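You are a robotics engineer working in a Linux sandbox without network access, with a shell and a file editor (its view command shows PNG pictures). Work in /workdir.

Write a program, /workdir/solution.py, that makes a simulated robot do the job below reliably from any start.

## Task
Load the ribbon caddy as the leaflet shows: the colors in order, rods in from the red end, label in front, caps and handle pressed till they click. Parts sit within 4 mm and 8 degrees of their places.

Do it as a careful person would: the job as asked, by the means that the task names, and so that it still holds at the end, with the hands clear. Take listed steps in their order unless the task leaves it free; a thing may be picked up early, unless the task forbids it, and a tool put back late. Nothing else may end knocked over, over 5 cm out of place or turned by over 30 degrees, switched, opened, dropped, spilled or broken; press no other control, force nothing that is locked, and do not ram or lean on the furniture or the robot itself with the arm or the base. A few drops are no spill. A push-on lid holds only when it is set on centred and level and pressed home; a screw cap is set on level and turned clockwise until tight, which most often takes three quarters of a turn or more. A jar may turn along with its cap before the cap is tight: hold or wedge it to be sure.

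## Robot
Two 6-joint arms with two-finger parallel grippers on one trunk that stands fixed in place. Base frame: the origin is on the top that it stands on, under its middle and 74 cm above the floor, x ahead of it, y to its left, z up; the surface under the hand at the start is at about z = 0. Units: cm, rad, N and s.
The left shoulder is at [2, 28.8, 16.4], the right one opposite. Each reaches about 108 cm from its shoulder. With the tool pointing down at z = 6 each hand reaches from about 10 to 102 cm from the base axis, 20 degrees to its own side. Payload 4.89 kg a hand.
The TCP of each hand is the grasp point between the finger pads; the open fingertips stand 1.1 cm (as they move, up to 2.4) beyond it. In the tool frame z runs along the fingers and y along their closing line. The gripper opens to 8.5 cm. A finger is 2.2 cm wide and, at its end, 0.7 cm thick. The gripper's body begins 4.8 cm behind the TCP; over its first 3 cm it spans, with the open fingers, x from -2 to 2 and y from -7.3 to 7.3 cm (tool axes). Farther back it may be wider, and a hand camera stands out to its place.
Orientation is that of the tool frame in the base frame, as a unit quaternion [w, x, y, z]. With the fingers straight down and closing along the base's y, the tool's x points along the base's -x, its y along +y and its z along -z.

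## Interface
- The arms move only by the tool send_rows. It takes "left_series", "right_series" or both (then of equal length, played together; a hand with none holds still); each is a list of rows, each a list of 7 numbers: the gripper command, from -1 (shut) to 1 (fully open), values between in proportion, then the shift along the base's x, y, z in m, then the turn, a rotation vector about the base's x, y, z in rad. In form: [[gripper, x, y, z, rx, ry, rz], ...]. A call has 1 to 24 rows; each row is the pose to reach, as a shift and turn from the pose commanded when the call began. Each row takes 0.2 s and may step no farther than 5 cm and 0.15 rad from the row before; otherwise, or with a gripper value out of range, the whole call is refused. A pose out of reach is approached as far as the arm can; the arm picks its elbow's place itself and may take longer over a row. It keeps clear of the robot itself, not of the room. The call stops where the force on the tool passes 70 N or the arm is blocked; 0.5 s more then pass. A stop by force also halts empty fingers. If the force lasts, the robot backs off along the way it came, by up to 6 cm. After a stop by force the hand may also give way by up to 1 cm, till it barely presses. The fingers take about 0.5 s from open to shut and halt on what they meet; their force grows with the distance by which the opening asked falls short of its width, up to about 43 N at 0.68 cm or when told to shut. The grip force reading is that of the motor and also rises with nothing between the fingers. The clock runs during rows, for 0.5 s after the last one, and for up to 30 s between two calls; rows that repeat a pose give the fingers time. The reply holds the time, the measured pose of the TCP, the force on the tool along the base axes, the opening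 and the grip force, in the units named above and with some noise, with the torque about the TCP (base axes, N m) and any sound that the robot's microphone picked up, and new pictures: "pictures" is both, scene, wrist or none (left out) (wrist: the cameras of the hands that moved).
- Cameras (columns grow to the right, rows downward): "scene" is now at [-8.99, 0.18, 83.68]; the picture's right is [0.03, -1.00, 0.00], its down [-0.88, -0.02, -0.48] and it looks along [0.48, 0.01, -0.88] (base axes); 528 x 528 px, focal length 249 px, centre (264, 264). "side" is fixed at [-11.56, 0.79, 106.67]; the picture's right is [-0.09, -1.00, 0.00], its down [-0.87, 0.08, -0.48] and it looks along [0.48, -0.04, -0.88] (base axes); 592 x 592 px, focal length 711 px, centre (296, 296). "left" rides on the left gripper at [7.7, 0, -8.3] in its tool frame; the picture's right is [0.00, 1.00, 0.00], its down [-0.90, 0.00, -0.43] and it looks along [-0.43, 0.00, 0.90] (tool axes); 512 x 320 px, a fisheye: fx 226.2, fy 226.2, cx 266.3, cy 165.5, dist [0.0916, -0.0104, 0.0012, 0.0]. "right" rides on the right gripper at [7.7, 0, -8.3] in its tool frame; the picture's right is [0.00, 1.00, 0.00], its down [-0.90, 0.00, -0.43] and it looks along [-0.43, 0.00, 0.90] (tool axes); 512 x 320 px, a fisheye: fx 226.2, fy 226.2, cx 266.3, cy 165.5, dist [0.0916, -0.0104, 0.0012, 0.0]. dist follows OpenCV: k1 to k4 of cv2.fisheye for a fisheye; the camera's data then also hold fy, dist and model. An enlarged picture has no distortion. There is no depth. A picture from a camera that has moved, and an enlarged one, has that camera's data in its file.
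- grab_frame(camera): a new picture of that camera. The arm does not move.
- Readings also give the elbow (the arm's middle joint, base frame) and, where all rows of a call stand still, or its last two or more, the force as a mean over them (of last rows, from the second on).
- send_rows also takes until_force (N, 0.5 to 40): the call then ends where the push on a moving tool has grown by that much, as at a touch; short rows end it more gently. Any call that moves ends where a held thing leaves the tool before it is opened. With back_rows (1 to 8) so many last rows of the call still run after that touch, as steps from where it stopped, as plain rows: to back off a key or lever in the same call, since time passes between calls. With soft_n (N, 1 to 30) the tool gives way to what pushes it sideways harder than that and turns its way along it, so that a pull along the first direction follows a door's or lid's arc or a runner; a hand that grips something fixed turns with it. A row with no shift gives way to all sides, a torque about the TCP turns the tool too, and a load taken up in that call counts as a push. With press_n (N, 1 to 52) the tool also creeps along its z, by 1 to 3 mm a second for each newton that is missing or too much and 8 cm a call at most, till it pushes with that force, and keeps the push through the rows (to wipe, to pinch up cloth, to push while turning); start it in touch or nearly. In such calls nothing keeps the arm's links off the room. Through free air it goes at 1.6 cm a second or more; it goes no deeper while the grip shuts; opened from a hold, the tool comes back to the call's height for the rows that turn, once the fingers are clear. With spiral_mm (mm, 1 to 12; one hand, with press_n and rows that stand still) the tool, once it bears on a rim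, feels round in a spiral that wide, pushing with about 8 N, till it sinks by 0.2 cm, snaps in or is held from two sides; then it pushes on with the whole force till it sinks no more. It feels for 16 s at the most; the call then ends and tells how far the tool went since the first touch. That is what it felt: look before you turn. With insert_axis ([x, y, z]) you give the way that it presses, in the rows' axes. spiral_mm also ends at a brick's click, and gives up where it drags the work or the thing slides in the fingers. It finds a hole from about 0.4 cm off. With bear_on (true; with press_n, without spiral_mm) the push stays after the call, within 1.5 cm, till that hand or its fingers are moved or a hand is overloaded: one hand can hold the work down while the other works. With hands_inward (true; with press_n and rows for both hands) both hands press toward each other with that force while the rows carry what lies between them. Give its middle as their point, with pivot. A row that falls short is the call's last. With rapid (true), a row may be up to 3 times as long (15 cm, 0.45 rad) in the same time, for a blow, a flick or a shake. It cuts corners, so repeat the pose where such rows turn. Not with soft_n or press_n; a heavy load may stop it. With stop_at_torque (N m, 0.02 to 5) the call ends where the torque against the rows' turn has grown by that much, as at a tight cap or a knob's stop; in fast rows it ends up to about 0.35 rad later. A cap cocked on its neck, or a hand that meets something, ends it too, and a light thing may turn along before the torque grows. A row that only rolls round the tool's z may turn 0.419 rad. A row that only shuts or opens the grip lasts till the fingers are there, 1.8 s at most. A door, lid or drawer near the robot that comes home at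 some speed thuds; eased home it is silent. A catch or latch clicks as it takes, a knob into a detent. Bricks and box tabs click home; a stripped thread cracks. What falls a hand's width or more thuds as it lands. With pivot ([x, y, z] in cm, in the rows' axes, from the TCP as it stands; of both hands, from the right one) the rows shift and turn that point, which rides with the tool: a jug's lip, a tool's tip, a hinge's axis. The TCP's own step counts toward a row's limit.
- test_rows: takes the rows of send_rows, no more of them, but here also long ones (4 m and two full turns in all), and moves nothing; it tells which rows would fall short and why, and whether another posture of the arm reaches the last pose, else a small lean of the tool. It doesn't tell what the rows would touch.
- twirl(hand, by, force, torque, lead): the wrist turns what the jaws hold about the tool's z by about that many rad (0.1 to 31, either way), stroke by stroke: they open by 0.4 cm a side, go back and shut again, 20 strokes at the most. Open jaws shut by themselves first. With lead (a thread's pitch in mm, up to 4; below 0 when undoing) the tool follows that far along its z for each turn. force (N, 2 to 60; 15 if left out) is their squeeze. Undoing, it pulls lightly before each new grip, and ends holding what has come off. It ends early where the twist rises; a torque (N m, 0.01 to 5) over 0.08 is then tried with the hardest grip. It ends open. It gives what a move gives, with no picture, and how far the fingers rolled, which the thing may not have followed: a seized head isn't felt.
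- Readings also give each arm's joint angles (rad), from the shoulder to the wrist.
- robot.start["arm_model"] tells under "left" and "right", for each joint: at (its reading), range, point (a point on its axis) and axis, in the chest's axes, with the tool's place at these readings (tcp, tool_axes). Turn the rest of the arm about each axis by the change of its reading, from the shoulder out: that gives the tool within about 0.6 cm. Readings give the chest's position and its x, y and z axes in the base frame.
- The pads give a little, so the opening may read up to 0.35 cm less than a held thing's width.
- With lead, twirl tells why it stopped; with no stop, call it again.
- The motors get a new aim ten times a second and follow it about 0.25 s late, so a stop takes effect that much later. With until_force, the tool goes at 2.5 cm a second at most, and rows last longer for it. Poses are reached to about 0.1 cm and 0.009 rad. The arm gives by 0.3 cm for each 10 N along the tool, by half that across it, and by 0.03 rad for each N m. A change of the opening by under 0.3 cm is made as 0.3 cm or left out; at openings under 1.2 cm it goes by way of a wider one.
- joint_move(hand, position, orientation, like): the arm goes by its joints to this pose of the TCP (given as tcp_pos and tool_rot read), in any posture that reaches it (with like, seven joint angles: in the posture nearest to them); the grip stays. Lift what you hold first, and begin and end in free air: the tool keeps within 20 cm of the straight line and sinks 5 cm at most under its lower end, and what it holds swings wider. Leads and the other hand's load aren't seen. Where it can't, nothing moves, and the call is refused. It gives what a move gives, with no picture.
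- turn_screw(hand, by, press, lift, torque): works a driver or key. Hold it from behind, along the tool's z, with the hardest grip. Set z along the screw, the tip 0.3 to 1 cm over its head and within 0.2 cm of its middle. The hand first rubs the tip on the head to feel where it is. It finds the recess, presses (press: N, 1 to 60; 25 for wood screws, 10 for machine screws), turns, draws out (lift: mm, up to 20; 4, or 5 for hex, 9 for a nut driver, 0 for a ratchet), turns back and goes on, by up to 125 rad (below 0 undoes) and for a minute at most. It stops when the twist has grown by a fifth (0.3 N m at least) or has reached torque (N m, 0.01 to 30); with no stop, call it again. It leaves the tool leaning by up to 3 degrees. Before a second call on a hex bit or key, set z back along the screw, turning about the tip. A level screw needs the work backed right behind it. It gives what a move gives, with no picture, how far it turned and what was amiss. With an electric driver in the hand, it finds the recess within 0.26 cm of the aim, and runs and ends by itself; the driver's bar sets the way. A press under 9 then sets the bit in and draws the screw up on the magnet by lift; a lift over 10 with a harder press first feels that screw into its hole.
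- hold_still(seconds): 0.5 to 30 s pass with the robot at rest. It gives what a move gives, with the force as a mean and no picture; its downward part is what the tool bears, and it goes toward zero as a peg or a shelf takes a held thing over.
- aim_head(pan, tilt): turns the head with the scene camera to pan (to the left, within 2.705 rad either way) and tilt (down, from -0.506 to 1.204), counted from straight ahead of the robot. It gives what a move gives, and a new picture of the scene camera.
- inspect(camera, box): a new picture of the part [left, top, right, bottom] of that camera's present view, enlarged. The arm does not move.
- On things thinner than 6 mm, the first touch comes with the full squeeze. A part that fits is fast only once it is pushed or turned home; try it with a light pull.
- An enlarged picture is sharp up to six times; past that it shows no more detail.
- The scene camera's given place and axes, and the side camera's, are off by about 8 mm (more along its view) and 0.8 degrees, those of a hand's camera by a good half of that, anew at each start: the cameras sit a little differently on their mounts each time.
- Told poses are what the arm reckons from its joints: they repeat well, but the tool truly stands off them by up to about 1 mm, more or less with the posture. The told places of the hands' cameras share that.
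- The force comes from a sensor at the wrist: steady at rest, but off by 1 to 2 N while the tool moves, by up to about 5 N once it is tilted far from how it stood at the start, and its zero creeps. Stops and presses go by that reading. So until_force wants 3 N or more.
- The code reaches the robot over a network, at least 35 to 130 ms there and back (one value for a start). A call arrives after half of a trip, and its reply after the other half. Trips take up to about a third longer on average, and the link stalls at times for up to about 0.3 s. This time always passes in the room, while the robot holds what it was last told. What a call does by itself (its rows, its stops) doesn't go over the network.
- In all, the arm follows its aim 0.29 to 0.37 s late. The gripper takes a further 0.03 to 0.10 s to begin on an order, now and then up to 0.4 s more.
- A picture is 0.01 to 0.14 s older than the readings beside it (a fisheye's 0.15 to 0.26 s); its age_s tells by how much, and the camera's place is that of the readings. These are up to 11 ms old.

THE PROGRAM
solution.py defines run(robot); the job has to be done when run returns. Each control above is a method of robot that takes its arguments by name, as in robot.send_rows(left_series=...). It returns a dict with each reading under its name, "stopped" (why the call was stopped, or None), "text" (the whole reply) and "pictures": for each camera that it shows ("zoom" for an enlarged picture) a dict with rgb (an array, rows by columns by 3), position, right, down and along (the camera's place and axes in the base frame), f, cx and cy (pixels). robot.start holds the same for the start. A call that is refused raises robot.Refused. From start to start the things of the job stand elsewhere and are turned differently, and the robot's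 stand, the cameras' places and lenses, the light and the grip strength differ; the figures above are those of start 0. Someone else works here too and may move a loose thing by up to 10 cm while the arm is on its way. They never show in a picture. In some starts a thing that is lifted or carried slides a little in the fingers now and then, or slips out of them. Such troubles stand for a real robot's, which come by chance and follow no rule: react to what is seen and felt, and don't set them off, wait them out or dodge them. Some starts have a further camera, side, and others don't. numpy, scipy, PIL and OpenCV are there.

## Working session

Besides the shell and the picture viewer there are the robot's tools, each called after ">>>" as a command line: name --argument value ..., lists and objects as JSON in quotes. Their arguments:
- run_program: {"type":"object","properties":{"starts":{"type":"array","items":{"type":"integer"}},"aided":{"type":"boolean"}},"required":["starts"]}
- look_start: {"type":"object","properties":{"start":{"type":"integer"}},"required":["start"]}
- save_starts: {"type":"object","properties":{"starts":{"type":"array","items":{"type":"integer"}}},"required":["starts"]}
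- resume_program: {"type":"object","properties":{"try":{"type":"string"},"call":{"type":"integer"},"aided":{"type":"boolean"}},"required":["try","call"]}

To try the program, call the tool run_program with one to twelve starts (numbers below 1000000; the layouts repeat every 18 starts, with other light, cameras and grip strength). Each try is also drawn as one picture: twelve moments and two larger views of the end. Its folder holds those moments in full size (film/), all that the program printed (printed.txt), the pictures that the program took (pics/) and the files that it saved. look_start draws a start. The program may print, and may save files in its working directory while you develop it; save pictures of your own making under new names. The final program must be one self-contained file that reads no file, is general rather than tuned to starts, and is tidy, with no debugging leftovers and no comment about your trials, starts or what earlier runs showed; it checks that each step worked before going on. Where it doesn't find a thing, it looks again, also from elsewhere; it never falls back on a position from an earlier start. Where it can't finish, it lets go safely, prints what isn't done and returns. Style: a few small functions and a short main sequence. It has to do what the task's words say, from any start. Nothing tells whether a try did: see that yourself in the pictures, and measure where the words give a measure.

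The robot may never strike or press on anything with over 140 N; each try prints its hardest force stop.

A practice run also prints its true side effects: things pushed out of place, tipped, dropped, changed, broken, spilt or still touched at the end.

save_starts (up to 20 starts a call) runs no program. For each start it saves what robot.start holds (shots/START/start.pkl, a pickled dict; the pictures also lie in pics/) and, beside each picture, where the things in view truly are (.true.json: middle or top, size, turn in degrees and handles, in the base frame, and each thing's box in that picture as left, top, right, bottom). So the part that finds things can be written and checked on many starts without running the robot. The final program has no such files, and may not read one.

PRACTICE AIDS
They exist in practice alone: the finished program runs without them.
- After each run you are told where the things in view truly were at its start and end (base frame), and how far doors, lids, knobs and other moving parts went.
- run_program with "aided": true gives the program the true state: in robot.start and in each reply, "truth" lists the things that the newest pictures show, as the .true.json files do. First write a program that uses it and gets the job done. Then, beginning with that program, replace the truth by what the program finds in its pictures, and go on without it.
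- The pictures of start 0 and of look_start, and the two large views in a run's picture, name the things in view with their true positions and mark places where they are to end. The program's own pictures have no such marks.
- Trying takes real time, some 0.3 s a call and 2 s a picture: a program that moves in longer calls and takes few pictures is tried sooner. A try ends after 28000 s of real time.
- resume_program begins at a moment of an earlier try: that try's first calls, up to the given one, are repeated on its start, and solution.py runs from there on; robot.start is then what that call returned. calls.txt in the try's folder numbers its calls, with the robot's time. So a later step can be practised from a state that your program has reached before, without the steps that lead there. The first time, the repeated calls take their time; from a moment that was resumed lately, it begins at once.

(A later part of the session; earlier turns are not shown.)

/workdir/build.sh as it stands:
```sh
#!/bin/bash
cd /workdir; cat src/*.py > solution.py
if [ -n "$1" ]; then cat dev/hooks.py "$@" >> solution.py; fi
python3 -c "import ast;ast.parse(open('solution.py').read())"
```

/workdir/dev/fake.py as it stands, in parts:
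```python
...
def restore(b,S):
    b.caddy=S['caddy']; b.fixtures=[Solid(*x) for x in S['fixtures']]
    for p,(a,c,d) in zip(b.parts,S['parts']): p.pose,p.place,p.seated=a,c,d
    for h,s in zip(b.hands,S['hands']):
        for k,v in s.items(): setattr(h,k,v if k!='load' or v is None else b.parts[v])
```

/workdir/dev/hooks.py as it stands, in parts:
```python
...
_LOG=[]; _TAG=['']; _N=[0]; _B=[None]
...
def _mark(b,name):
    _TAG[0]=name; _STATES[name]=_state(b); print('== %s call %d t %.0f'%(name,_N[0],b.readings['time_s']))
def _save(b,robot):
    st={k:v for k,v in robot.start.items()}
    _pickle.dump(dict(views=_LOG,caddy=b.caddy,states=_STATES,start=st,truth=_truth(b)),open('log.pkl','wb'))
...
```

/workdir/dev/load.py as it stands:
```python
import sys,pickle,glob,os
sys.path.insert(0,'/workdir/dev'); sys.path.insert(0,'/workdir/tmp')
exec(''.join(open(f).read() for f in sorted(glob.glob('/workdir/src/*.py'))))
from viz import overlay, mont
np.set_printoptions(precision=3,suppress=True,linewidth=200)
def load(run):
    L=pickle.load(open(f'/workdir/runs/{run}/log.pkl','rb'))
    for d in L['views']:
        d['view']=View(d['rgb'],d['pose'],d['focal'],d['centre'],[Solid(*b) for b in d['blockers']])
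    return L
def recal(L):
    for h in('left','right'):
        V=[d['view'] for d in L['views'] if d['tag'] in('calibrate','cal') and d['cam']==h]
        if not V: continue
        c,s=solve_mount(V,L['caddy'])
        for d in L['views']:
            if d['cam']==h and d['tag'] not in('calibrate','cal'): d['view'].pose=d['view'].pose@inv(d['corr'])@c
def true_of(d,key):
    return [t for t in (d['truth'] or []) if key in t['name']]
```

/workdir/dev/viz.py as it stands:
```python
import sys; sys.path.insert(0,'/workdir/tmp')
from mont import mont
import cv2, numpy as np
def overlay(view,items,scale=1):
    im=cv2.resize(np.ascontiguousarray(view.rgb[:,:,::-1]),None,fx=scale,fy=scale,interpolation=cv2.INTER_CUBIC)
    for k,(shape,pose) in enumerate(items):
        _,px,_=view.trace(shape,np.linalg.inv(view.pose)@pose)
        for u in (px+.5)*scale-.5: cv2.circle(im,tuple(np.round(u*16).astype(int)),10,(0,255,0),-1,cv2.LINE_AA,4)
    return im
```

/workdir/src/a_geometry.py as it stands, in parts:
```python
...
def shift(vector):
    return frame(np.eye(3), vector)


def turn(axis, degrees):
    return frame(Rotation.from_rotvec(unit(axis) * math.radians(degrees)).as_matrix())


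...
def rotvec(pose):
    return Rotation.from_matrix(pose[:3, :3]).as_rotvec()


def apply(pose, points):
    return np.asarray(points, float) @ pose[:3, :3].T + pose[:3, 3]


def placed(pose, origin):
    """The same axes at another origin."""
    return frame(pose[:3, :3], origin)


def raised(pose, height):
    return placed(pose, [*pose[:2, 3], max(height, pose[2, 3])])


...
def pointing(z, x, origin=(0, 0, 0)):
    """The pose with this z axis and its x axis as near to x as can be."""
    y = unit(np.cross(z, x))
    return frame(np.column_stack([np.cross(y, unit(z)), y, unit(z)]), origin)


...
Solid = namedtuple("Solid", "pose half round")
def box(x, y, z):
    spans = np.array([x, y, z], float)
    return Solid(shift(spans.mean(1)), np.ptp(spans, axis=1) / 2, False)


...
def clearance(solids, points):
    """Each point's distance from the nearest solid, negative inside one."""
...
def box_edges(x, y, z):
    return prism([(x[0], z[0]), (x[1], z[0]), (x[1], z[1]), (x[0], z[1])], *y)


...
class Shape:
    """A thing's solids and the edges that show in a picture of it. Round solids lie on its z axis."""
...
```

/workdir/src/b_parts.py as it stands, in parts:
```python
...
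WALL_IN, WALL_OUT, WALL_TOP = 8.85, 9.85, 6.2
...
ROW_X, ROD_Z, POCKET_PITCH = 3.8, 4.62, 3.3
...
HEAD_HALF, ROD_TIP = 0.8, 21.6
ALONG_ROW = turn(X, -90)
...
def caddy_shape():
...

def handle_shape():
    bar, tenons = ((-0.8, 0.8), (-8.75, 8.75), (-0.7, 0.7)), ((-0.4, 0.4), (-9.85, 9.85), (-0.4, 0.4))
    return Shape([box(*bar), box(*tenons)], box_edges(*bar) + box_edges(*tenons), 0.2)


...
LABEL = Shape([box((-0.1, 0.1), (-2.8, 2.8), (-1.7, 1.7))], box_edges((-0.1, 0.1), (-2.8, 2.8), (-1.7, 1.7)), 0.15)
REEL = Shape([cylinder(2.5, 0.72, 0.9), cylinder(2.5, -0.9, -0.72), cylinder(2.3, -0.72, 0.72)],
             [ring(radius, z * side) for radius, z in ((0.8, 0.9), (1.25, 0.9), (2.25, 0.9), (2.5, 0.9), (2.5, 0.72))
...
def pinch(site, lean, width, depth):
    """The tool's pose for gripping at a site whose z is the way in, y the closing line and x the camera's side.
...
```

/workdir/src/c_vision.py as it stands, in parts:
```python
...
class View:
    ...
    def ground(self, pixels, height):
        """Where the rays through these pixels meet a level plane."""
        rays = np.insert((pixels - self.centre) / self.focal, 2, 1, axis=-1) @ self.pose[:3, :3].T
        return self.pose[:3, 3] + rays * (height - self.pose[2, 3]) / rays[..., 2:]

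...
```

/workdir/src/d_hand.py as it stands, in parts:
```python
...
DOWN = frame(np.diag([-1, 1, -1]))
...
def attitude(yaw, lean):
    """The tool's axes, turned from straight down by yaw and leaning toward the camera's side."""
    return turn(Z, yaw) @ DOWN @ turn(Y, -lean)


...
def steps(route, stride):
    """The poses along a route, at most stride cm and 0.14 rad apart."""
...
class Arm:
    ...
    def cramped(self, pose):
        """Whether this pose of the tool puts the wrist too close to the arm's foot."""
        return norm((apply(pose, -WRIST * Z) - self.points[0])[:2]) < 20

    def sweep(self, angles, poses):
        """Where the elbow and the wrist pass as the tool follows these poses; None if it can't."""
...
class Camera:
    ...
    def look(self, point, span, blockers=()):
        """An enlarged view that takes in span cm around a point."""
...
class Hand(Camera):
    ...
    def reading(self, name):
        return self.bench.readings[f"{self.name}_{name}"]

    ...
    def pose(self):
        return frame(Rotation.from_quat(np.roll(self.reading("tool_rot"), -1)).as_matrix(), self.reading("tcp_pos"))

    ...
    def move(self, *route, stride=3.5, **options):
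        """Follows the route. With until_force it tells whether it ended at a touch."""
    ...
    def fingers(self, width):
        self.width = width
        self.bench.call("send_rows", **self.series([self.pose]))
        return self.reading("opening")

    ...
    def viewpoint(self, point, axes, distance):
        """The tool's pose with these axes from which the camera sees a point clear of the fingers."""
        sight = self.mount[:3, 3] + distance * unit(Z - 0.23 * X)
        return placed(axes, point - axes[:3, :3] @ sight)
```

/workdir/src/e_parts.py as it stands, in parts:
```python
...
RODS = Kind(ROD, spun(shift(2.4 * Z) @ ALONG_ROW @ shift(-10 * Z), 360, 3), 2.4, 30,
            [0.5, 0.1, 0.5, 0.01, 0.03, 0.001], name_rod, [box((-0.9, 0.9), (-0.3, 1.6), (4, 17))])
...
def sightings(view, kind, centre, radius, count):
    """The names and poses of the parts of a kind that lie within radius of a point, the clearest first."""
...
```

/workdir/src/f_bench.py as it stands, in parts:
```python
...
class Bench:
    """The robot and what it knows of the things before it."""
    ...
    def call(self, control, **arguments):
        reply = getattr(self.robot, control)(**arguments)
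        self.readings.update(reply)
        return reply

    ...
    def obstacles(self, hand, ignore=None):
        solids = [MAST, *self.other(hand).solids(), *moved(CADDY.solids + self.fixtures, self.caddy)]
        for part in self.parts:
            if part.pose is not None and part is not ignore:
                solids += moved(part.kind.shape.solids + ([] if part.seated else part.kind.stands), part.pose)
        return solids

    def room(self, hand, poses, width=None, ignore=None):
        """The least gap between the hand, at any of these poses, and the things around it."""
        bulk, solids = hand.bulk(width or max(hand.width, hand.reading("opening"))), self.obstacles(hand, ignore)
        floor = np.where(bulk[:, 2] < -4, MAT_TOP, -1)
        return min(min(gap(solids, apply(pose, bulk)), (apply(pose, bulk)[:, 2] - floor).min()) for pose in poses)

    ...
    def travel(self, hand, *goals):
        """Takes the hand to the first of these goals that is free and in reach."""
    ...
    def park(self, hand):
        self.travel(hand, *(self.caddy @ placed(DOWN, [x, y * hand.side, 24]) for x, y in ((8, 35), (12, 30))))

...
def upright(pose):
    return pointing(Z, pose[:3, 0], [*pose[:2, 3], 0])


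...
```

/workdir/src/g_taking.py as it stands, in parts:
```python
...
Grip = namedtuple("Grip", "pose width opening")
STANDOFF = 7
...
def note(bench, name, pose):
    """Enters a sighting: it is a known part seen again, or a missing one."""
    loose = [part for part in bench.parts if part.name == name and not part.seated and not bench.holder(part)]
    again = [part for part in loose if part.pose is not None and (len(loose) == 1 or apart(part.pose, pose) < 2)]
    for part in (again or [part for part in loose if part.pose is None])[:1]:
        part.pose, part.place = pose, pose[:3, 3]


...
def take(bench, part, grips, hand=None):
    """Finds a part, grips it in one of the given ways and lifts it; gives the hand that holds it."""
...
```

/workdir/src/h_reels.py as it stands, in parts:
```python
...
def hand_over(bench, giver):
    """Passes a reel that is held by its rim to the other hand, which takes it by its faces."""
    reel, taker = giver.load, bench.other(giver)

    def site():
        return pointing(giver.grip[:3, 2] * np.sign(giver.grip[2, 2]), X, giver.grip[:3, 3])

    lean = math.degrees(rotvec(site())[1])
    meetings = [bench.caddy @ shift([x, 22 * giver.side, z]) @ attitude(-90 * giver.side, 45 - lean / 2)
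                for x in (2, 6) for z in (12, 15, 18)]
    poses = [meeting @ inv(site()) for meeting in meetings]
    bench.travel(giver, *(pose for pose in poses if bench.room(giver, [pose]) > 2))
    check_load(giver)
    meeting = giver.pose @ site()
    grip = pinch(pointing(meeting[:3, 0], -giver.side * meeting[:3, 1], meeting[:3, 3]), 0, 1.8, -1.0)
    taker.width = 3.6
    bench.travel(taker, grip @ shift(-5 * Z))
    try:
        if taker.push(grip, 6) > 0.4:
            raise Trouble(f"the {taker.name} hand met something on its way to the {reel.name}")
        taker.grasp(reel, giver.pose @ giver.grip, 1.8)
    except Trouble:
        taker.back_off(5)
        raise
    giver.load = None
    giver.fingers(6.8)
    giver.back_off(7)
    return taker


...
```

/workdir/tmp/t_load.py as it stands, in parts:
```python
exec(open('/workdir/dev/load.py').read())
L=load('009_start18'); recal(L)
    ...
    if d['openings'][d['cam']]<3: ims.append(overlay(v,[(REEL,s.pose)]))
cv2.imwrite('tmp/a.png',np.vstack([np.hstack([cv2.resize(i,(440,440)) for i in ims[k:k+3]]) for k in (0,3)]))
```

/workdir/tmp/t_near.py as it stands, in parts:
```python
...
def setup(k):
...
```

>>> run_program --starts '[0,13]' --aided true

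```text
start 0: the program ran to its end; ended at 471 s after 353 calls; force stops 0; side effects: none; picture: runs/011_start0/film.png
truly, at the start (base frame, cm): purple satin reel middle [28.0, -19.7, 1.7], turned -90.0 degrees; blue satin reel middle [29.0, 15.3, 1.7], turned 73.0 degrees; green satin reel middle [30.9, -34.4, 1.7], turned 121.0 degrees; yellow satin reel middle [37.0, 13.8, 1.7], turned -90.0 degrees; black satin reel middle [39.3, -22.6, 1.7], turned 45.0 degrees; white satin reel middle [14.7, 28.5, 1.7], turned 116.0 degrees; pink satin reel middle [40.7, -31.3, 1.7], turned -138.0 degrees; red satin reel middle [36.6, 30.7, 1.4], turned -134.0 degrees; orange satin reel middle [25.4, -26.2, 1.7], turned -87.0 degrees; brown satin reel middle [43.3, 22.6, 1.4], turned -171.0 degrees; red headed rod middle [18.6, -2.9, 2.4], turned -180.0 degrees; red headed rod middle [15.0, -2.9, 2.4], turned -180.0 degrees; caddy label middle [18.0, -20.2, 2.8], turned -90.0 degrees; white rod cap middle [18.0, 12.3, 1.6], turned -90.0 degrees; white rod cap middle [17.0, 17.0, 1.6], turned 149.0 degrees; caddy handle middle [39.7, -2.7, 1.5], turned -90.0 degrees
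truly, at the end (base frame, cm): purple satin reel middle [33.3, 3.9, 4.6], turned 0.0 degrees; blue satin reel middle [33.3, 0.6, 4.6], turned 0.0 degrees; green satin reel middle [33.3, -2.7, 4.6], turned -180.0 degrees; yellow satin reel middle [33.3, -6.0, 4.6], turned -180.0 degrees; black satin reel middle [33.3, -9.3, 4.6], turned 0.0 degrees; white satin reel middle [25.7, 3.9, 4.6], turned 0.0 degrees; pink satin reel middle [25.7, 0.5, 4.6], turned -180.0 degrees; red satin reel middle [25.7, -2.7, 4.6], turned -180.0 degrees; orange satin reel middle [25.7, -6.0, 4.6], turned 0.0 degrees; brown satin reel middle [25.7, -9.3, 4.6], turned -180.0 degrees; red headed rod middle [18.6, -2.9, 2.4], turned -180.0 degrees; red headed rod middle [15.0, -2.9, 2.4], turned -180.0 degrees; caddy label middle [18.0, -20.2, 2.8], turned -90.0 degrees; white rod cap middle [18.0, 12.3, 1.6], turned -90.0 degrees; white rod cap middle [17.0, 17.0, 1.6], turned 149.0 degrees; caddy handle middle [39.7, -2.7, 1.5], turned -90.0 degrees
purple reel call 170 t 228
  [176] push right left -0.03 F [-0.7 -0.2  1.2]
  load right moved [-0.09  0.03 -0.02] [-0.22  0.16 -0.24] at [-0.05  0.03  1.4 ]
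  [185] push left left -0.03 F [-0.9  0.7  5. ]
  load left moved [ 0.11 -0.06  0.02] [-0.85 -3.26  0.35] at [ 0.18 -0.06  3.43]
  [193] push left left 0.57 F [-1.4 -0.5  2.1]
seat purple reel 0.7670378643996648 [-0.08 -0.21 -0.  ] [ 0. -0. -0.]
== brown reel call 196 t 264
  [202] push left left 0.08 F [-1.4 -0.9  2.2]
  load left moved [ 0.07 -0.06 -0.03] [ 1.48 -0.75  0.15] at [ 0.1  -0.06  1.62]
  [211] push right left -0.01 F [-4.1 -0.2 -1. ]
  load right moved [ 0.12 -0.08 -0.3 ] [ 0.32 -4.97  0.2 ] at [ 0.11 -0.08  3.13]
  [219] push right left 1.25 F [-0.8  0.3  0.1]
  [221] push right left 0.55 F [-1.2 -0.6  2.3]
seat brown reel 0.7510265482843769 [-0.04 -0.09  0.09] [ 0.01 -0.   -0.  ]
== orange reel call 224 t 303
  [230] push right left -0.02 F [-0.9  0.4  1.2]
  load right moved [-0.09 -0.02 -0.02] [-0.12  0.02  0.37] at [-0.08 -0.02  1.48]
  [239] push left left 0.03 F [-0.9  0.6  4.2]
  load left moved [ 0.12 -0.02  0.04] [-1.09  8.82  0.16] at [ 0.14 -0.02  3.53]
  [247] push left left 0.54 F [-0.8  0.2  1.3]
seat orange reel 0.7572801525859685 [-0.11 -0.13 -0.05] [-0.  0. -0.]
== red reel call 250 t 340
  [256] push left left -0.02 F [-0.8  0.3  2.2]
  load left moved [ 0.02 -0.04 -0.11] [ 2.54 -1.11  0.29] at [-0.01 -0.04  1.38]
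  [265] push right left -0.02 F [-4.4  0.3 -1.1]
  load right moved [ 0.14 -0.1  -0.24] [0.51 7.36 0.57] at [ 0.14 -0.1   3.19]
  [273] push right left 0.55 F [-2.1  0.2  1. ]
seat red reel 0.7564605211087004 [-0.06 -0.14 -0.04] [-0.  0. -0.]
== pink reel call 276 t 376
  [282] push right left 0.00 F [-0.7 -0.6  0.4]
  load right moved [-0.06  0.03 -0.01] [-1.65  0.46  0.25] at [-0.06  0.03  1.46]
  [291] push left left -0.04 F [-0.8  0.8  4.2]
  load left moved [ 0.13 -0.08 -0.04] [-0.5  22.41  0.57] at [ 0.15 -0.08  3.38]
  [299] push left left 0.56 F [-1.3 -0.2  0.7]
seat pink reel 0.7203445025988373 [-0.06 -0.15 -0.05] [-0.01  0.   -0.  ]
== white reel call 302 t 413
  [332] push left left 0.06 F [-3.  -0.5 -1.2]
  load left moved [-0.07 -0.04  0.02] [0.63 0.07 0.27] at [ 0.46 -0.04  1.79]
  [342] push right left 0.01 F [-6.   0.3 -1.9]
  load right moved [ 0.12 -0.05 -0.21] [-0.06 -2.09 -0.12] at [ 0.03 -0.05  3.22]
  [350] push right left 0.52 F [-1.8  0.   0.5]
seat white reel 0.6833437374185198 [-0.07 -0.13 -0.02] [-0.  0.  0.]
== rods call 353 t 471

start 13: the program crashed; ended at 203 s after 145 calls; force stops 0; side effects: rc reel green is still touched; picture: runs/011_start13/film.png
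truly, at the start (base frame, cm): purple satin reel middle [33.0, -24.7, 1.7], turned -90.0 degrees; blue satin reel middle [35.3, 8.5, 1.7], turned -171.0 degrees; green satin reel middle [17.4, -35.0, 1.5], turned -78.0 degrees; yellow satin reel middle [45.1, 10.7, 1.7], turned -95.0 degrees; black satin reel middle [42.0, -24.2, 1.7], turned -90.0 degrees; white satin reel middle [32.5, 16.3, 1.7], turned -21.0 degrees; pink satin reel middle [42.4, -40.5, 1.5], turned -63.0 degrees; red satin reel middle [44.1, 21.2, 1.7], turned -52.0 degrees; orange satin reel middle [40.6, -32.3, 1.7], turned 67.0 degrees; brown satin reel middle [17.0, 25.6, 1.3], turned 22.0 degrees; red headed rod middle [23.6, -7.9, 2.4], turned -180.0 degrees; red headed rod middle [20.0, -7.9, 2.4], turned -180.0 degrees; caddy label middle [23.0, -25.2, 2.8], turned -90.0 degrees; white rod cap middle [23.0, 7.3, 1.6], turned -90.0 degrees; white rod cap middle [23.0, 11.8, 1.6], turned -90.0 degrees; caddy handle middle [47.7, -8.2, 0.8], turned -93.0 degrees
truly, at the end (base frame, cm): purple satin reel middle [33.0, -24.7, 1.7], turned -90.0 degrees; blue satin reel middle [35.3, 8.5, 1.7], turned -171.0 degrees; green satin reel middle [36.4, -29.6, 12.0], turned 134.0 degrees; yellow satin reel middle [38.3, -10.9, 4.6], turned -180.0 degrees; black satin reel middle [38.3, -14.3, 4.6], turned 0.0 degrees; white satin reel middle [32.5, 16.3, 1.7], turned -21.0 degrees; pink satin reel middle [42.4, -40.5, 1.5], turned -63.0 degrees; red satin reel middle [44.1, 21.2, 1.7], turned -52.0 degrees; orange satin reel middle [40.6, -32.3, 1.7], turned 67.0 degrees; brown satin reel middle [17.0, 25.6, 1.3], turned 21.0 degrees; red headed rod middle [23.6, -7.9, 2.4], turned -180.0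 degrees; red headed rod middle [20.0, -7.9, 2.4], turned -180.0 degrees; caddy label middle [23.0, -25.3, 2.8], turned -90.0 degrees; white rod cap middle [23.0, 7.3, 1.6], turned -90.0 degrees; white rod cap middle [23.0, 11.8, 1.6], turned -90.0 degrees; caddy handle middle [47.7, -8.2, 0.8], turned -93.0 degrees
missing ['rod', 'rod', 'handle', 'label']
== black reel call 66 t 82
  [72] push right left 0.31 F [0.8 0.8 0.6]
  load right moved [ 0.16  0.08 -0.36] [-2.14  6.86  0.81] at [0.05 0.08 1.65]
  [81] push left left -0.03 F [ 0.7  3.  -2. ]
  load left moved [0.06 0.1  0.01] [-2.02  6.88  0.07] at [0.1  0.1  3.42]
  [89] push left left 0.67 F [0.5 0.1 0.4]
seat black reel 0.7475379849496642 [-0.06 -0.13  0.03] [ 0.  0. -0.]
== yellow reel call 92 t 120
  [98] push left left 0.00 F [0.7 0.3 0.4]
  load left moved [ 0.04 -0.01 -0.03] [ 0.51 -0.1  -0.02] at [ 0.   -0.01  1.44]
  [107] push right left 0.03 F [-0.6  2.1 -0.8]
  load right moved [ 0.18  0.06 -0.34] [-0.4   2.7  -0.04] at [0.21 0.06 3.14]
  [115] push right left 0.61 F [-1.3  0.5  1.3]
seat yellow reel 0.7602085331140018 [-0.11 -0.14  0.05] [-0.01  0.    0.  ]
== green reel call 118 t 157
  [124] push right left 0.38 F [ 0.  -2.6  2.2]
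  load right moved [-0.01  0.07  0.06] [-0.13 -0.03  0.48] at [0.64 0.07 2.33]
Trying again: the left hand finds no free way.
  load right moved [ 0.02  0.03 -0.03] [0.27 0.09 0.16] at [0.66 0.11 2.3 ]
Trying again: the left hand finds no free way.
  load right moved [ 0.02 -0.04  0.02] [ 0.25 -0.09  0.23] at [0.68 0.07 2.32]
Trying again: the left hand finds no free way.
  load right moved [-0.03 -0.01 -0.  ] [ 0.13 -0.01  0.18] at [0.64 0.06 2.32]
Trying again: the left hand finds no free way.
Traceback (most recent call last):
  File "solution.py", line 1124, in run
    _mark(b,r.name); persist(b,seat_reel,r)
                     ~~~~~~~^^^^^^^^^^^^^^^
  File "solution.py", line 1073, in persist
    raise Trouble("a step failed four times")
<run_path>.Trouble: a step failed four times
```

```bash
cd /workdir && cat > tmp/t3.py <<'E'
exec(open('/workdir/tmp/t_near.py').read().split("if __name__")[0])
L=load('011_start13'); b,T=setup(13); restore(b,L['states']['green reel'])
d=L['views'][-1]
for h in b.hands: h.move(raised(d['tools'][h.name],20),d['tools'][h.name])
giver,taker=b.right,b.left; r=b.reels[2]; r.pose=None; giver.load=r; giver.grip=d['grips']['right']; giver.fingers(5)
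site=pointing(giver.grip[:3, 2] * np.sign(giver.grip[2, 2]), X, giver.grip[:3, 3])
meeting = giver.pose @ site
grip = pinch(pointing(meeting[:3, 0], -giver.side * meeting[:3, 1], meeting[:3, 3]), 0, 1.8, -1.0)
taker.width=3.6; g=grip@shift(-5*Z); print(g,b.room(taker,[g]),b.room(taker,[grip]),taker.arm.cramped(g))
for hub in (0,1):
  for height in (7,12,17,23,30):
    route=[raised(s,height) for s in ((taker.pose,placed(taker.pose,taker.hub),placed(g,taker.hub),g) if hub else (taker.pose,g))]+[g]
    st=steps([taker.pose,*route],4); j=taker.arm.sweep(np.array(taker.reading('joint angles')),st)
    print(height,b.room(taker,steps([taker.pose,*route],2.5)),None if j is None else clearance(b.obstacles(taker),j).min(0))
print(j[-1])
E
python3 tmp/t3.py; tail -22 runs/011_start13/calls.txt | tr '\n' ';'
```

```text
[[ -1.      0.001  -0.     36.345]
 [  0.001   0.39   -0.921 -21.928]
 [ -0.001  -0.921  -0.39   15.351]
 [  0.      0.      0.      1.   ]] -0.35681615273727674 -0.1693756725068744 False
7 -0.35681615273727674 [15.843 15.917 11.079  5.347]
12 -0.35681615273727674 [15.843 15.917 11.079  5.347]
17 -0.35681615273727674 [15.797 15.87  11.079  5.356]
23 -0.35681615273727674 [15.837 15.031 11.111  5.406]
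30 -0.35681615273727674 [15.837 14.106 11.076  5.4  ]
7 -0.35681615273727674 [15.748 16.423  9.041  5.328]
12 -0.35681615273727674 [15.748 16.423  9.041  5.328]
17 -0.35681615273727674 [15.71  16.624  9.04   5.353]
23 -0.35681615273727674 [15.837 16.406  9.038  5.406]
30 -0.35681615273727674 [15.837 15.547  9.035  5.4  ]
[[16.792 15.592 50.772]
 [25.006 25.801 50.772]
 [39.838 13.862 16.505]
 [31.872  3.964 16.501]]
124 176.6 s send_rows;125 177.7 s send_rows;126 179.3 s send_rows;127 180.6 s send_rows;128 181.3 s test_rows;129 186.2 s send_rows;130 191.1 s send_rows;131 193.3 s send_rows;132 193.4 s inspect;133 194.6 s send_rows;134 194.7 s test_rows;135 196.1 s send_rows;136 196.2 s inspect;137 197.4 s send_rows;138 197.5 s test_rows;139 199.0 s send_rows;140 199.0 s inspect;141 200.4 s send_rows;142 200.5 s test_rows;143 201.9 s send_rows;144 202.0 s inspect;145 203.1 s send_rows;
```

```bash
cd /workdir && python3 - <<'E'
p='src/h_reels.py'; s=open(p).read()
s=s.replace("shift([x, 22 * giver.side, z]) @","shift([x, 22 * giver.side, z + lean / 7]) @")
open(p,'w').write(s)
p='dev/hooks.py'; s=open(p).read()
s+='''
_RESUME=None
def _bench(robot,run,name):
    """restore the state of an earlier run"""
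    L=_pickle.load(open('/workdir/runs/%s/log.pkl'%run,'rb')); now=dict(robot.start)
    class R:
        start=L['start']
        def __getattr__(s,a): return getattr(robot,a)
    b=Bench(R()); b.readings.update(now); S=L['states'][name]
    b.caddy=S['caddy']; b.fixtures=[Solid(*x) for x in S['fixtures']]
    for p,(a,c,d) in zip(b.parts,S['parts']): p.pose,p.place,p.seated=a,c,d
    for h,s in zip(b.hands,S['hands']):
        for k,v in s.items(): setattr(h,k,v if k!='load' or v is None else b.parts[v])
    _N[0]=S['call']; return b
'''
s=s.replace("st={k:v for k,v in robot.start.items()}","st={k:v for k,v in b.robot.start.items()}")
open(p,'w').write(s)
E
cat > dev/peek.py <<'E'
def run(robot):
    b=_bench(robot,'011_start0','rods')
    try:
        _mark(b,'peek')
        b.park(b.left)
        h=b.right
        for pt,yaw,lean,dist,span in (([10.3,-9,1.5],90,10,14,8),([10.3,9,1.5],-90,0,16,8),([10.3,0,1.5],0,-20,24,26),([10.3,-9,1.5],0,-15,15,8),([-11.4,-17.5,3],0,0,18,12),([-11.4,-17.5,3],45,0,18,12),([-11.4,-17.5,3],135,0,18,12),([-7.8,0,2.4],0,-20,16,9),([0,-9.3,10.7],90,20,14,6),([0,9.3,10.7],90,10,14,6)):
            p=apply(h.caddy,pt)
            try: b.travel(h,h.viewpoint(p,attitude(yaw,lean),dist)); h.look(p,span)
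            except Trouble as e: print(pt,yaw,e)
    finally: _save(b,robot)
E
./build.sh dev/peek.py
```

```text
(no output)
```

>>> resume_program --try "011_start0" --call 353 --aided true

```text
start 0: the program ran to its end; ended at 515 s after 32 calls; force stops 0; side effects: none; picture: runs/012_start0/film.png
truly, at the start (base frame, cm): purple satin reel middle [28.0, -19.7, 1.7], turned -90.0 degrees; blue satin reel middle [29.0, 15.3, 1.7], turned 73.0 degrees; green satin reel middle [30.9, -34.4, 1.7], turned 121.0 degrees; yellow satin reel middle [37.0, 13.8, 1.7], turned -90.0 degrees; black satin reel middle [39.3, -22.6, 1.7], turned 45.0 degrees; white satin reel middle [14.7, 28.5, 1.7], turned 116.0 degrees; pink satin reel middle [40.7, -31.3, 1.7], turned -138.0 degrees; red satin reel middle [36.6, 30.7, 1.4], turned -134.0 degrees; orange satin reel middle [25.4, -26.2, 1.7], turned -87.0 degrees; brown satin reel middle [43.3, 22.6, 1.4], turned -171.0 degrees; red headed rod middle [18.6, -2.9, 2.4], turned -180.0 degrees; red headed rod middle [15.0, -2.9, 2.4], turned -180.0 degrees; caddy label middle [18.0, -20.2, 2.8], turned -90.0 degrees; white rod cap middle [18.0, 12.3, 1.6], turned -90.0 degrees; white rod cap middle [17.0, 17.0, 1.6], turned 149.0 degrees; caddy handle middle [39.7, -2.7, 1.5], turned -90.0 degrees
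truly, at the end (base frame, cm): purple satin reel middle [33.3, 3.9, 4.6], turned 0.0 degrees; blue satin reel middle [33.3, 0.6, 4.6], turned 0.0 degrees; green satin reel middle [33.3, -2.7, 4.6], turned -180.0 degrees; yellow satin reel middle [33.3, -6.0, 4.6], turned -180.0 degrees; black satin reel middle [33.3, -9.3, 4.6], turned 0.0 degrees; white satin reel middle [25.7, 3.9, 4.6], turned 0.0 degrees; pink satin reel middle [25.7, 0.6, 4.6], turned -178.0 degrees; red satin reel middle [25.7, -2.7, 4.6], turned -180.0 degrees; orange satin reel middle [25.7, -6.1, 4.6], turned 0.0 degrees; brown satin reel middle [25.7, -9.3, 4.6], turned -180.0 degrees; red headed rod middle [18.6, -2.9, 2.4], turned -180.0 degrees; red headed rod middle [15.0, -2.9, 2.4], turned -180.0 degrees; caddy label middle [18.0, -20.2, 2.8], turned -90.0 degrees; white rod cap middle [18.0, 12.3, 1.6], turned -90.0 degrees; white rod cap middle [17.0, 17.0, 1.6], turned 149.0 degrees; caddy handle middle [39.7, -2.7, 1.5], turned -90.0 degrees
== peek call 353 t 471
[10.3, -9, 1.5] 0 the right hand finds no free way
```

```bash
cd /workdir && cat > tmp/v.py <<'E'
exec(open('/workdir/dev/load.py').read())
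L=load(sys.argv[1]); V=L['views']; idx=eval(sys.argv[2]) if len(sys.argv)>2 else range(len(V))
ims=[]
for i in idx:
    im=cv2.resize(np.ascontiguousarray(V[i]['rgb'][:,:,::-1]),(480,480),interpolation=cv2.INTER_AREA); cv2.putText(im,'%d %s %s'%(i,V[i]['tag'],V[i]['cam']),(4,16),0,.5,(0,255,0),1); ims.append(im)
while len(ims)%3: ims.append(ims[0]*0)
cv2.imwrite('tmp/a.png',np.vstack([np.hstack(ims[k:k+3]) for k in range(0,len(ims),3)]))
print(len(V),V[0]['rgb'].shape)
E
python3 tmp/v.py 012_start0
```

```text
9 (512, 512, 3)
```

View /workdir/tmp/a.png

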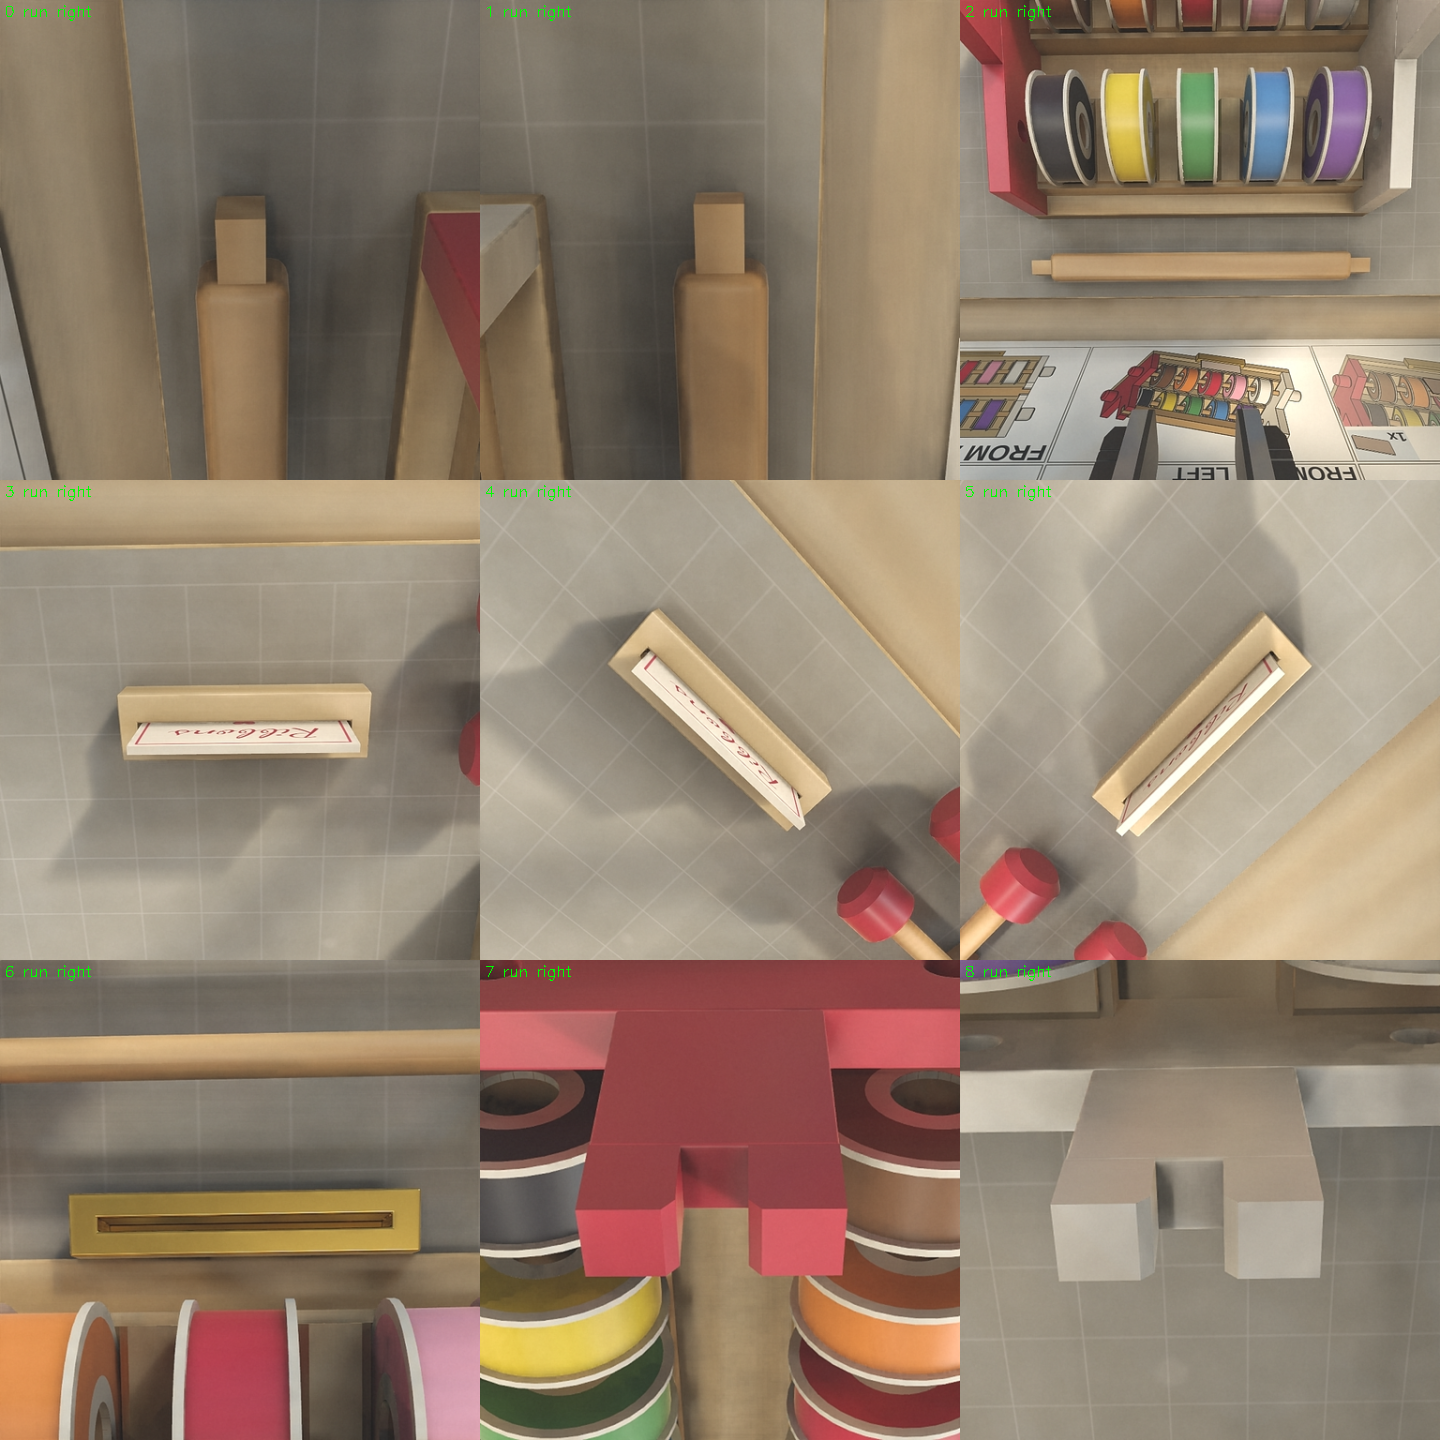

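```bash
cd /workdir && cat > tmp/t4.py <<'E'
exec(open('/workdir/dev/load.py').read())
L=load('012_start0'); V=[d['view'] for d in L['views']]
print(true_of(L['views'][0],'handle'), L['views'][0]['caddy'][:3,3])
P=shift([39.7,-2.7,1.5])
s=512/480
for k,pts in ((0,[(216,219),(265,219),(216,283),(266,283),(216,197),(264,196),(197,300),(289,300)]),(1,[(694-480,208),(744-480,208),(694-480,273),(744-480,273),(694-480,193),(743-480,193),(676-480,300),(768-480,300)])):
    print(V[k].pose[:3,3])
    for z in (2.2,2.0,1.9,1.5,1.0,0.8): print(z,(V[k].ground(np.array(pts)*s,z)-P[:3,3])[:,:2].ravel())
bar, tenons = ((-0.8, 0.8), (-8.7, 8.7), (-0.7, 0.7)), ((-0.4, 0.4), (-9.85, 9.85), (-0.7, 0.7))
H=Shape([box(*bar), box(*tenons)], box_edges(*bar) + box_edges(*tenons), 0.08)
ims=[overlay(V[k],[(H,P)],1.4) for k in (0,1)]
im2=overlay(V[2],[(H,P)],2.8)[660:920]
cv2.imwrite('tmp/a.png',np.vstack([np.hstack(ims),im2[:,:1434]]))
E
python3 tmp/t4.py
```

```text
[{'name': 'caddy handle', 'centre': [39.7, -2.7, 1.5], 'size': [19.7, 1.6, 1.4], 'yaw': -90.0, 'tilt': 0, 'foot_top_z': [0.8, 2.2]}] [29.409 -2.766  0.141]
[ 39.387 -17.23   13.823]
2.2 [  0.331  -9.907  -0.444  -9.895   0.378  -8.794  -0.454  -8.782   0.316 -10.264  -0.43  -10.269   0.713  -8.483  -0.841  -8.46 ]
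2.0 [  0.342  -9.828  -0.446  -9.816   0.39   -8.695  -0.457  -8.683   0.327 -10.191  -0.432 -10.195   0.73   -8.379  -0.851  -8.355]
1.9 [  0.348  -9.788  -0.447  -9.776   0.396  -8.646  -0.458  -8.633   0.332 -10.154  -0.433 -10.159   0.739  -8.327  -0.855  -8.303]
1.5 [  0.37   -9.629  -0.451  -9.616   0.42   -8.449  -0.463  -8.435   0.354 -10.007  -0.437 -10.012   0.775  -8.119  -0.873  -8.094]
1.0 [ 0.397 -9.43  -0.457 -9.417  0.45  -8.202 -0.469 -8.188  0.381 -9.824 -0.442 -9.829  0.819 -7.859 -0.896 -7.833]
0.8 [ 0.409 -9.35  -0.459 -9.337  0.462 -8.103 -0.471 -8.089  0.392 -9.75  -0.444 -9.756  0.836 -7.754 -0.905 -7.728]
[39.973  9.865 16.527]
2.2 [-0.491  9.775  0.305  9.768 -0.523  8.722  0.298  8.715 -0.484 10.008  0.29  10.002 -0.836  8.266  0.695  8.254]
2.0 [-0.502  9.736  0.305  9.729 -0.534  8.668  0.299  8.661 -0.495  9.973  0.29   9.966 -0.852  8.206  0.701  8.194]
1.9 [-0.507  9.716  0.305  9.71  -0.539  8.641  0.299  8.634 -0.5    9.955  0.291  9.948 -0.86   8.176  0.704  8.164]
1.5 [-0.528  9.638  0.306  9.631 -0.562  8.534  0.3    8.527 -0.521  9.884  0.291  9.877 -0.89   8.056  0.716  8.044]
1.0 [-0.555  9.541  0.307  9.534 -0.589  8.4    0.301  8.392 -0.547  9.794  0.292  9.787 -0.929  7.906  0.73   7.893]
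0.8 [-0.566  9.502  0.308  9.495 -0.601  8.346  0.301  8.339 -0.558  9.759  0.292  9.752 -0.945  7.846  0.736  7.833]
```

View /workdir/tmp/a.png

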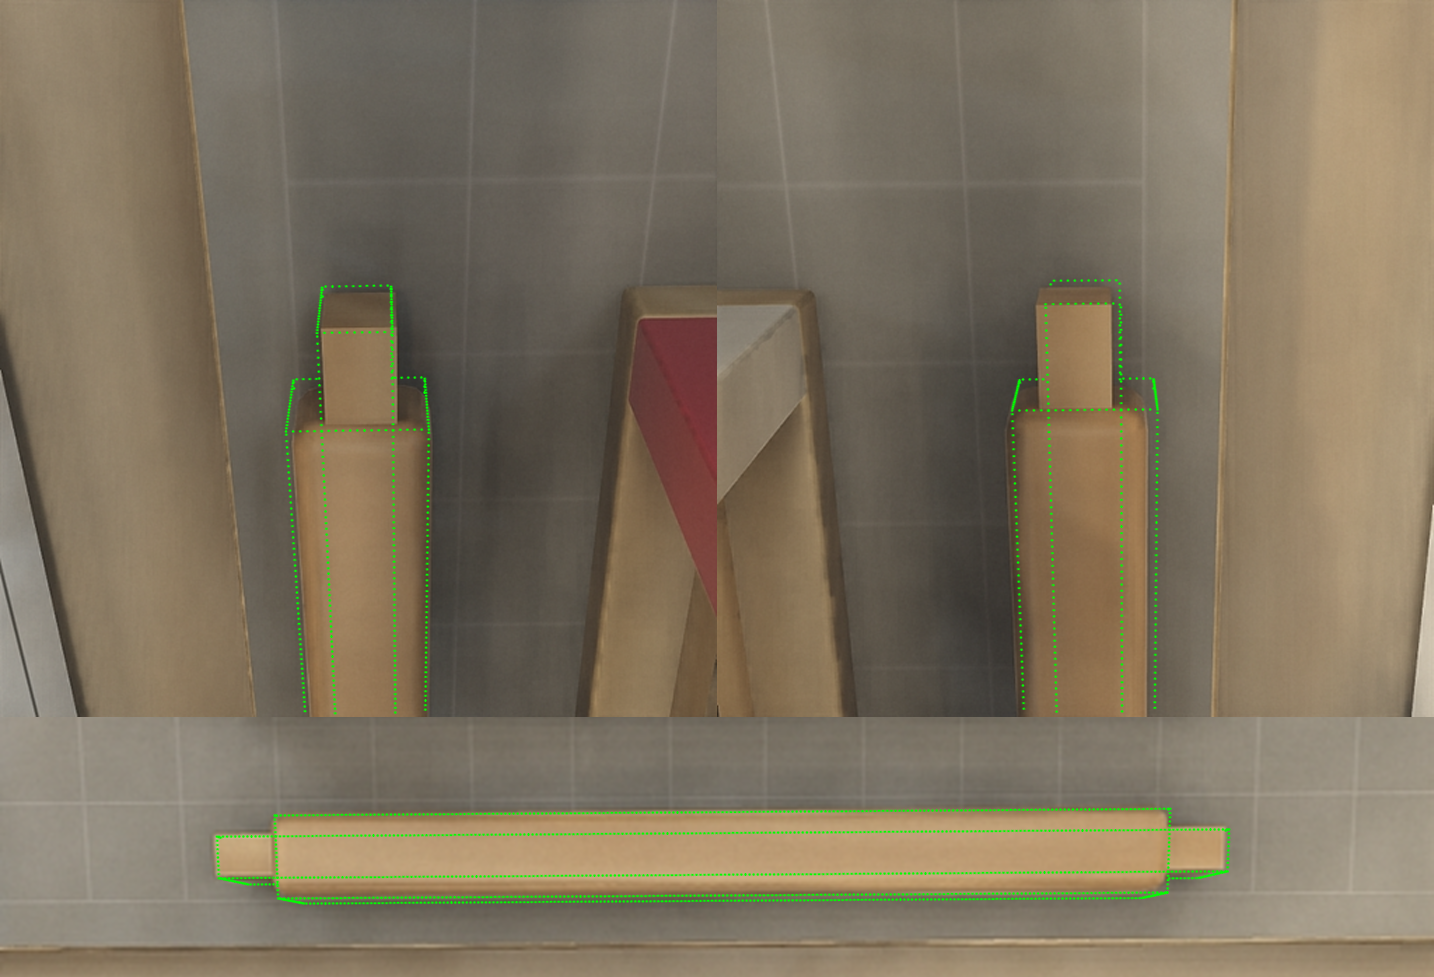

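```bash
cd /workdir && python3 - <<'E'
p='src/b_parts.py'; s=open(p).read()
a=s.index("def handle_shape():"); b=s.index("REEL = Shape(")
s=s[:a]+'''def blocks(pitch, *spans):
    return Shape([box(*span) for span in spans], [edge for span in spans for edge in box_edges(*span)], pitch)


CADDY = caddy_shape()
HANDLE = blocks(0.12, ((-0.77, 0.77), (-8.75, 8.75), (-0.65, 0.65)),
                *(((-0.4, 0.4), (8.75 * end, 9.85 * end), (-0.7, 0.7)) for end in (-1, 1)))
CARD, CARD_STAND = ((-0.1, 0.1), (-2.8, 2.8), (-1.7, 1.7)), ((-0.9, 0.9), (-3.4, 3.4), (-2, -0.8))
LABEL, STANDING_LABEL = blocks(0.12, CARD), blocks(0.15, CARD, CARD_STAND)
'''+s[b:]
open(p,'w').write(s)
E
cat > src/i_rods.py <<'E'


# ---------------------------------------------------------------- rods

def head_grips(hand, pose):
    """The ways to take a lying rod by its head, so that the camera looks along it."""
    for roll in (0, -10, 10, -20, 20):
        site = pointing(-Z, -pose[:3, 2], apply(pose, -0.5 * Z)) @ turn(X, roll)
        yield Grip(pinch(site, 22, 2, 0.95), 2, 2.9)


def rod_seat(hand, row):
    return hand.caddy @ shift([row, -WALL_OUT - HEAD_HALF, ROD_Z]) @ ALONG_ROW


def holding(hand, pose, roll):
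    """The tool's pose that lays the held rod along this pose, rolled about its axis from upright."""
    in_hand = pointing(hand.grip[:3, 2], Y, hand.grip[:3, 3])
    return pointing(pose[:3, 2], turn(pose[:3, 2], roll)[:3, :3] @ -X, pose[:3, 3]) @ inv(in_hand)
E
cat > dev/rod1.py <<'E'
def run(robot):
    b=_bench(robot,'011_start0','rods')
    try:
        _mark(b,'rod')
        b.park(b.left)
        h=b.right; rod=b.rods[0]; rod.place=apply(b.caddy,[-12.6,0,2])
        take(b,rod,head_grips,h); print([None if r.pose is None else r.pose[:3,3] for r in b.rods], (h.pose@h.grip)[:3,3], h.reading('opening'))
        print(h.grip)
        seat=rod_seat(h,ROW_X); pre=seat@shift(-22*Z)
        g=b.travel(h,*(holding(h,shift(-1.2*Z)@pre,r) for r in (0,15,30)))
        print(g)
        rp=h.pose@h.grip
        h.look(apply(rp,6*Z),12); h.look(apply(rp,ROD_TIP*Z),8); h.look(apply(rp,0*Z),5); b.call('grab_frame',camera='right')
        print(true_of(_LOG[-1],'rod') if 0 else [t for t in _LOG[-1]['truth'] if 'headed' in t['name']], apply(rp,10.4*Z))
        for k in range(6):
            e=apply(pre,ROD_TIP*Z)-apply(h.pose@h.grip,ROD_TIP*Z); print('tip err',e*10,'head err',(pre-h.pose@h.grip)[:3,3]*10)
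            h.move(shift(e)@h.pose)
        rp=h.pose@h.grip;h.look(apply(rp,ROD_TIP*Z),8)
    finally: _save(b,robot)
E
./build.sh dev/rod1.py
```

```text
(no output)
```

>>> resume_program --try "011_start0" --call 353 --aided true

```text
start 0: the program crashed; ended at 480 s after 6 calls; force stops 0; side effects: none; picture: runs/013_start0/film.png
truly, at the start (base frame, cm): purple satin reel middle [28.0, -19.7, 1.7], turned -90.0 degrees; blue satin reel middle [29.0, 15.3, 1.7], turned 73.0 degrees; green satin reel middle [30.9, -34.4, 1.7], turned 121.0 degrees; yellow satin reel middle [37.0, 13.8, 1.7], turned -90.0 degrees; black satin reel middle [39.3, -22.6, 1.7], turned 45.0 degrees; white satin reel middle [14.7, 28.5, 1.7], turned 116.0 degrees; pink satin reel middle [40.7, -31.3, 1.7], turned -138.0 degrees; red satin reel middle [36.6, 30.7, 1.4], turned -134.0 degrees; orange satin reel middle [25.4, -26.2, 1.7], turned -87.0 degrees; brown satin reel middle [43.3, 22.6, 1.4], turned -171.0 degrees; red headed rod middle [18.6, -2.9, 2.4], turned -180.0 degrees; red headed rod middle [15.0, -2.9, 2.4], turned -180.0 degrees; caddy label middle [18.0, -20.2, 2.8], turned -90.0 degrees; white rod cap middle [18.0, 12.3, 1.6], turned -90.0 degrees; white rod cap middle [17.0, 17.0, 1.6], turned 149.0 degrees; caddy handle middle [39.7, -2.7, 1.5], turned -90.0 degrees
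truly, at the end (base frame, cm): purple satin reel middle [33.3, 3.9, 4.6], turned 0.0 degrees; blue satin reel middle [33.3, 0.6, 4.6], turned 0.0 degrees; green satin reel middle [33.3, -2.7, 4.6], turned -180.0 degrees; yellow satin reel middle [33.3, -6.0, 4.6], turned -180.0 degrees; black satin reel middle [33.3, -9.3, 4.6], turned 0.0 degrees; white satin reel middle [25.7, 3.9, 4.6], turned 0.0 degrees; pink satin reel middle [25.7, 0.5, 4.6], turned -180.0 degrees; red satin reel middle [25.7, -2.7, 4.6], turned -180.0 degrees; orange satin reel middle [25.7, -6.0, 4.6], turned 0.0 degrees; brown satin reel middle [25.7, -9.3, 4.6], turned -180.0 degrees; red headed rod middle [18.6, -2.9, 2.4], turned -180.0 degrees; red headed rod middle [15.0, -2.9, 2.4], turned -180.0 degrees; caddy label middle [18.0, -20.2, 2.8], turned -90.0 degrees; white rod cap middle [18.0, 12.3, 1.6], turned -90.0 degrees; white rod cap middle [17.0, 17.0, 1.6], turned 149.0 degrees; caddy handle middle [39.7, -2.7, 1.5], turned -90.0 degrees
== rod call 353 t 471
Traceback (most recent call last):
  File "solution.py", line 1158, in run
    take(b,rod,head_grips,h); print([None if r.pose is None else r.pose[:3,3] for r in b.rods], (h.pose@h.grip)[:3,3], h.reading('opening'))
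    ~~~~^^^^^^^^^^^^^^^^^^^^
  File "solution.py", line 924, in take
    approach(bench, taker, part, grips)
    ~~~~~~~~^^^^^^^^^^^^^^^^^^^^^^^^^^^
  File "solution.py", line 913, in approach
    raise NoWay(f"there is no free way to grip the {part.name}")
<run_path>.NoWay: there is no free way to grip the rod
```

```bash
cd /workdir && cat > tmp/t3.py <<'E'
exec(open('/workdir/tmp/t_near.py').read().split("if __name__")[0])
L=load('013_start0'); b,T=setup(0); restore(b,L['states']['rod'])
d=L['views'][-1]
for h in b.hands: h.move(raised(d['tools'][h.name],20),d['tools'][h.name])
for n,p in sightings(d['view'],RODS,d['point'],12,6): print(n,p[:3,3],p[:3,2]); note(b,n,p)
h=b.right
for r in b.rods:
  for g in head_grips(h,r.pose):
    before=g.pose@shift(-STANDOFF*Z)
    cr=[h.arm.cramped(x) for x in (before,g.pose)]
    print(g.pose[:3,3],cr,np.degrees(rotvec(g.pose@DOWN)),'%.2f'%b.room(h,steps([before,g.pose],2),g.opening,r),[b.route(h,before,*x) is not None for x in ([],[g.pose],[g.pose,raised(g.pose,12)],[g.pose,raised(g.pose,12),placed(g.pose,h.hub)])])
E
python3 tmp/t3.py
```

```text
rod [ 14.907 -13.451   2.452] [0.002 1.    0.01 ]
rod [ 18.538 -13.44    2.436] [-0.001  1.     0.008]
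[ 14.906 -14.247   4.151] [np.True_, np.False_] [ 17.239 -17.271  88.688] 0.29 [False, False, False, False]
[ 15.202 -14.247   4.125] [np.False_, np.False_] [24.83  -9.442 86.539] -0.04 [True, False, False, False]
[ 14.61  -14.246   4.125] [np.True_, np.True_] [  9.483 -25.076  90.362] 0.42 [False, False, False, False]
[ 15.489 -14.248   4.048] [np.False_, np.False_] [32.245 -1.6   83.922] -0.19 [True, True, True, True]
[ 14.323 -14.246   4.048] [np.True_, np.True_] [  1.569 -32.845  91.553] 0.41 [False, False, False, False]
[ 18.538 -14.236   4.137] [np.False_, np.False_] [ 17.267 -17.255  88.831] 0.26 [True, False, False, False]
[ 18.834 -14.236   4.111] [np.False_, np.False_] [24.85  -9.414 86.682] 0.43 [True, True, True, True]
[ 18.242 -14.236   4.111] [np.True_, np.False_] [  9.518 -25.072  90.505] -0.06 [False, False, False, False]
[ 19.121 -14.236   4.034] [np.False_, np.False_] [32.258 -1.56  84.064] 0.40 [True, True, True, True]
[ 17.955 -14.237   4.034] [np.True_, np.True_] [  1.611 -32.854  91.694] -0.17 [False, False, False, False]
```

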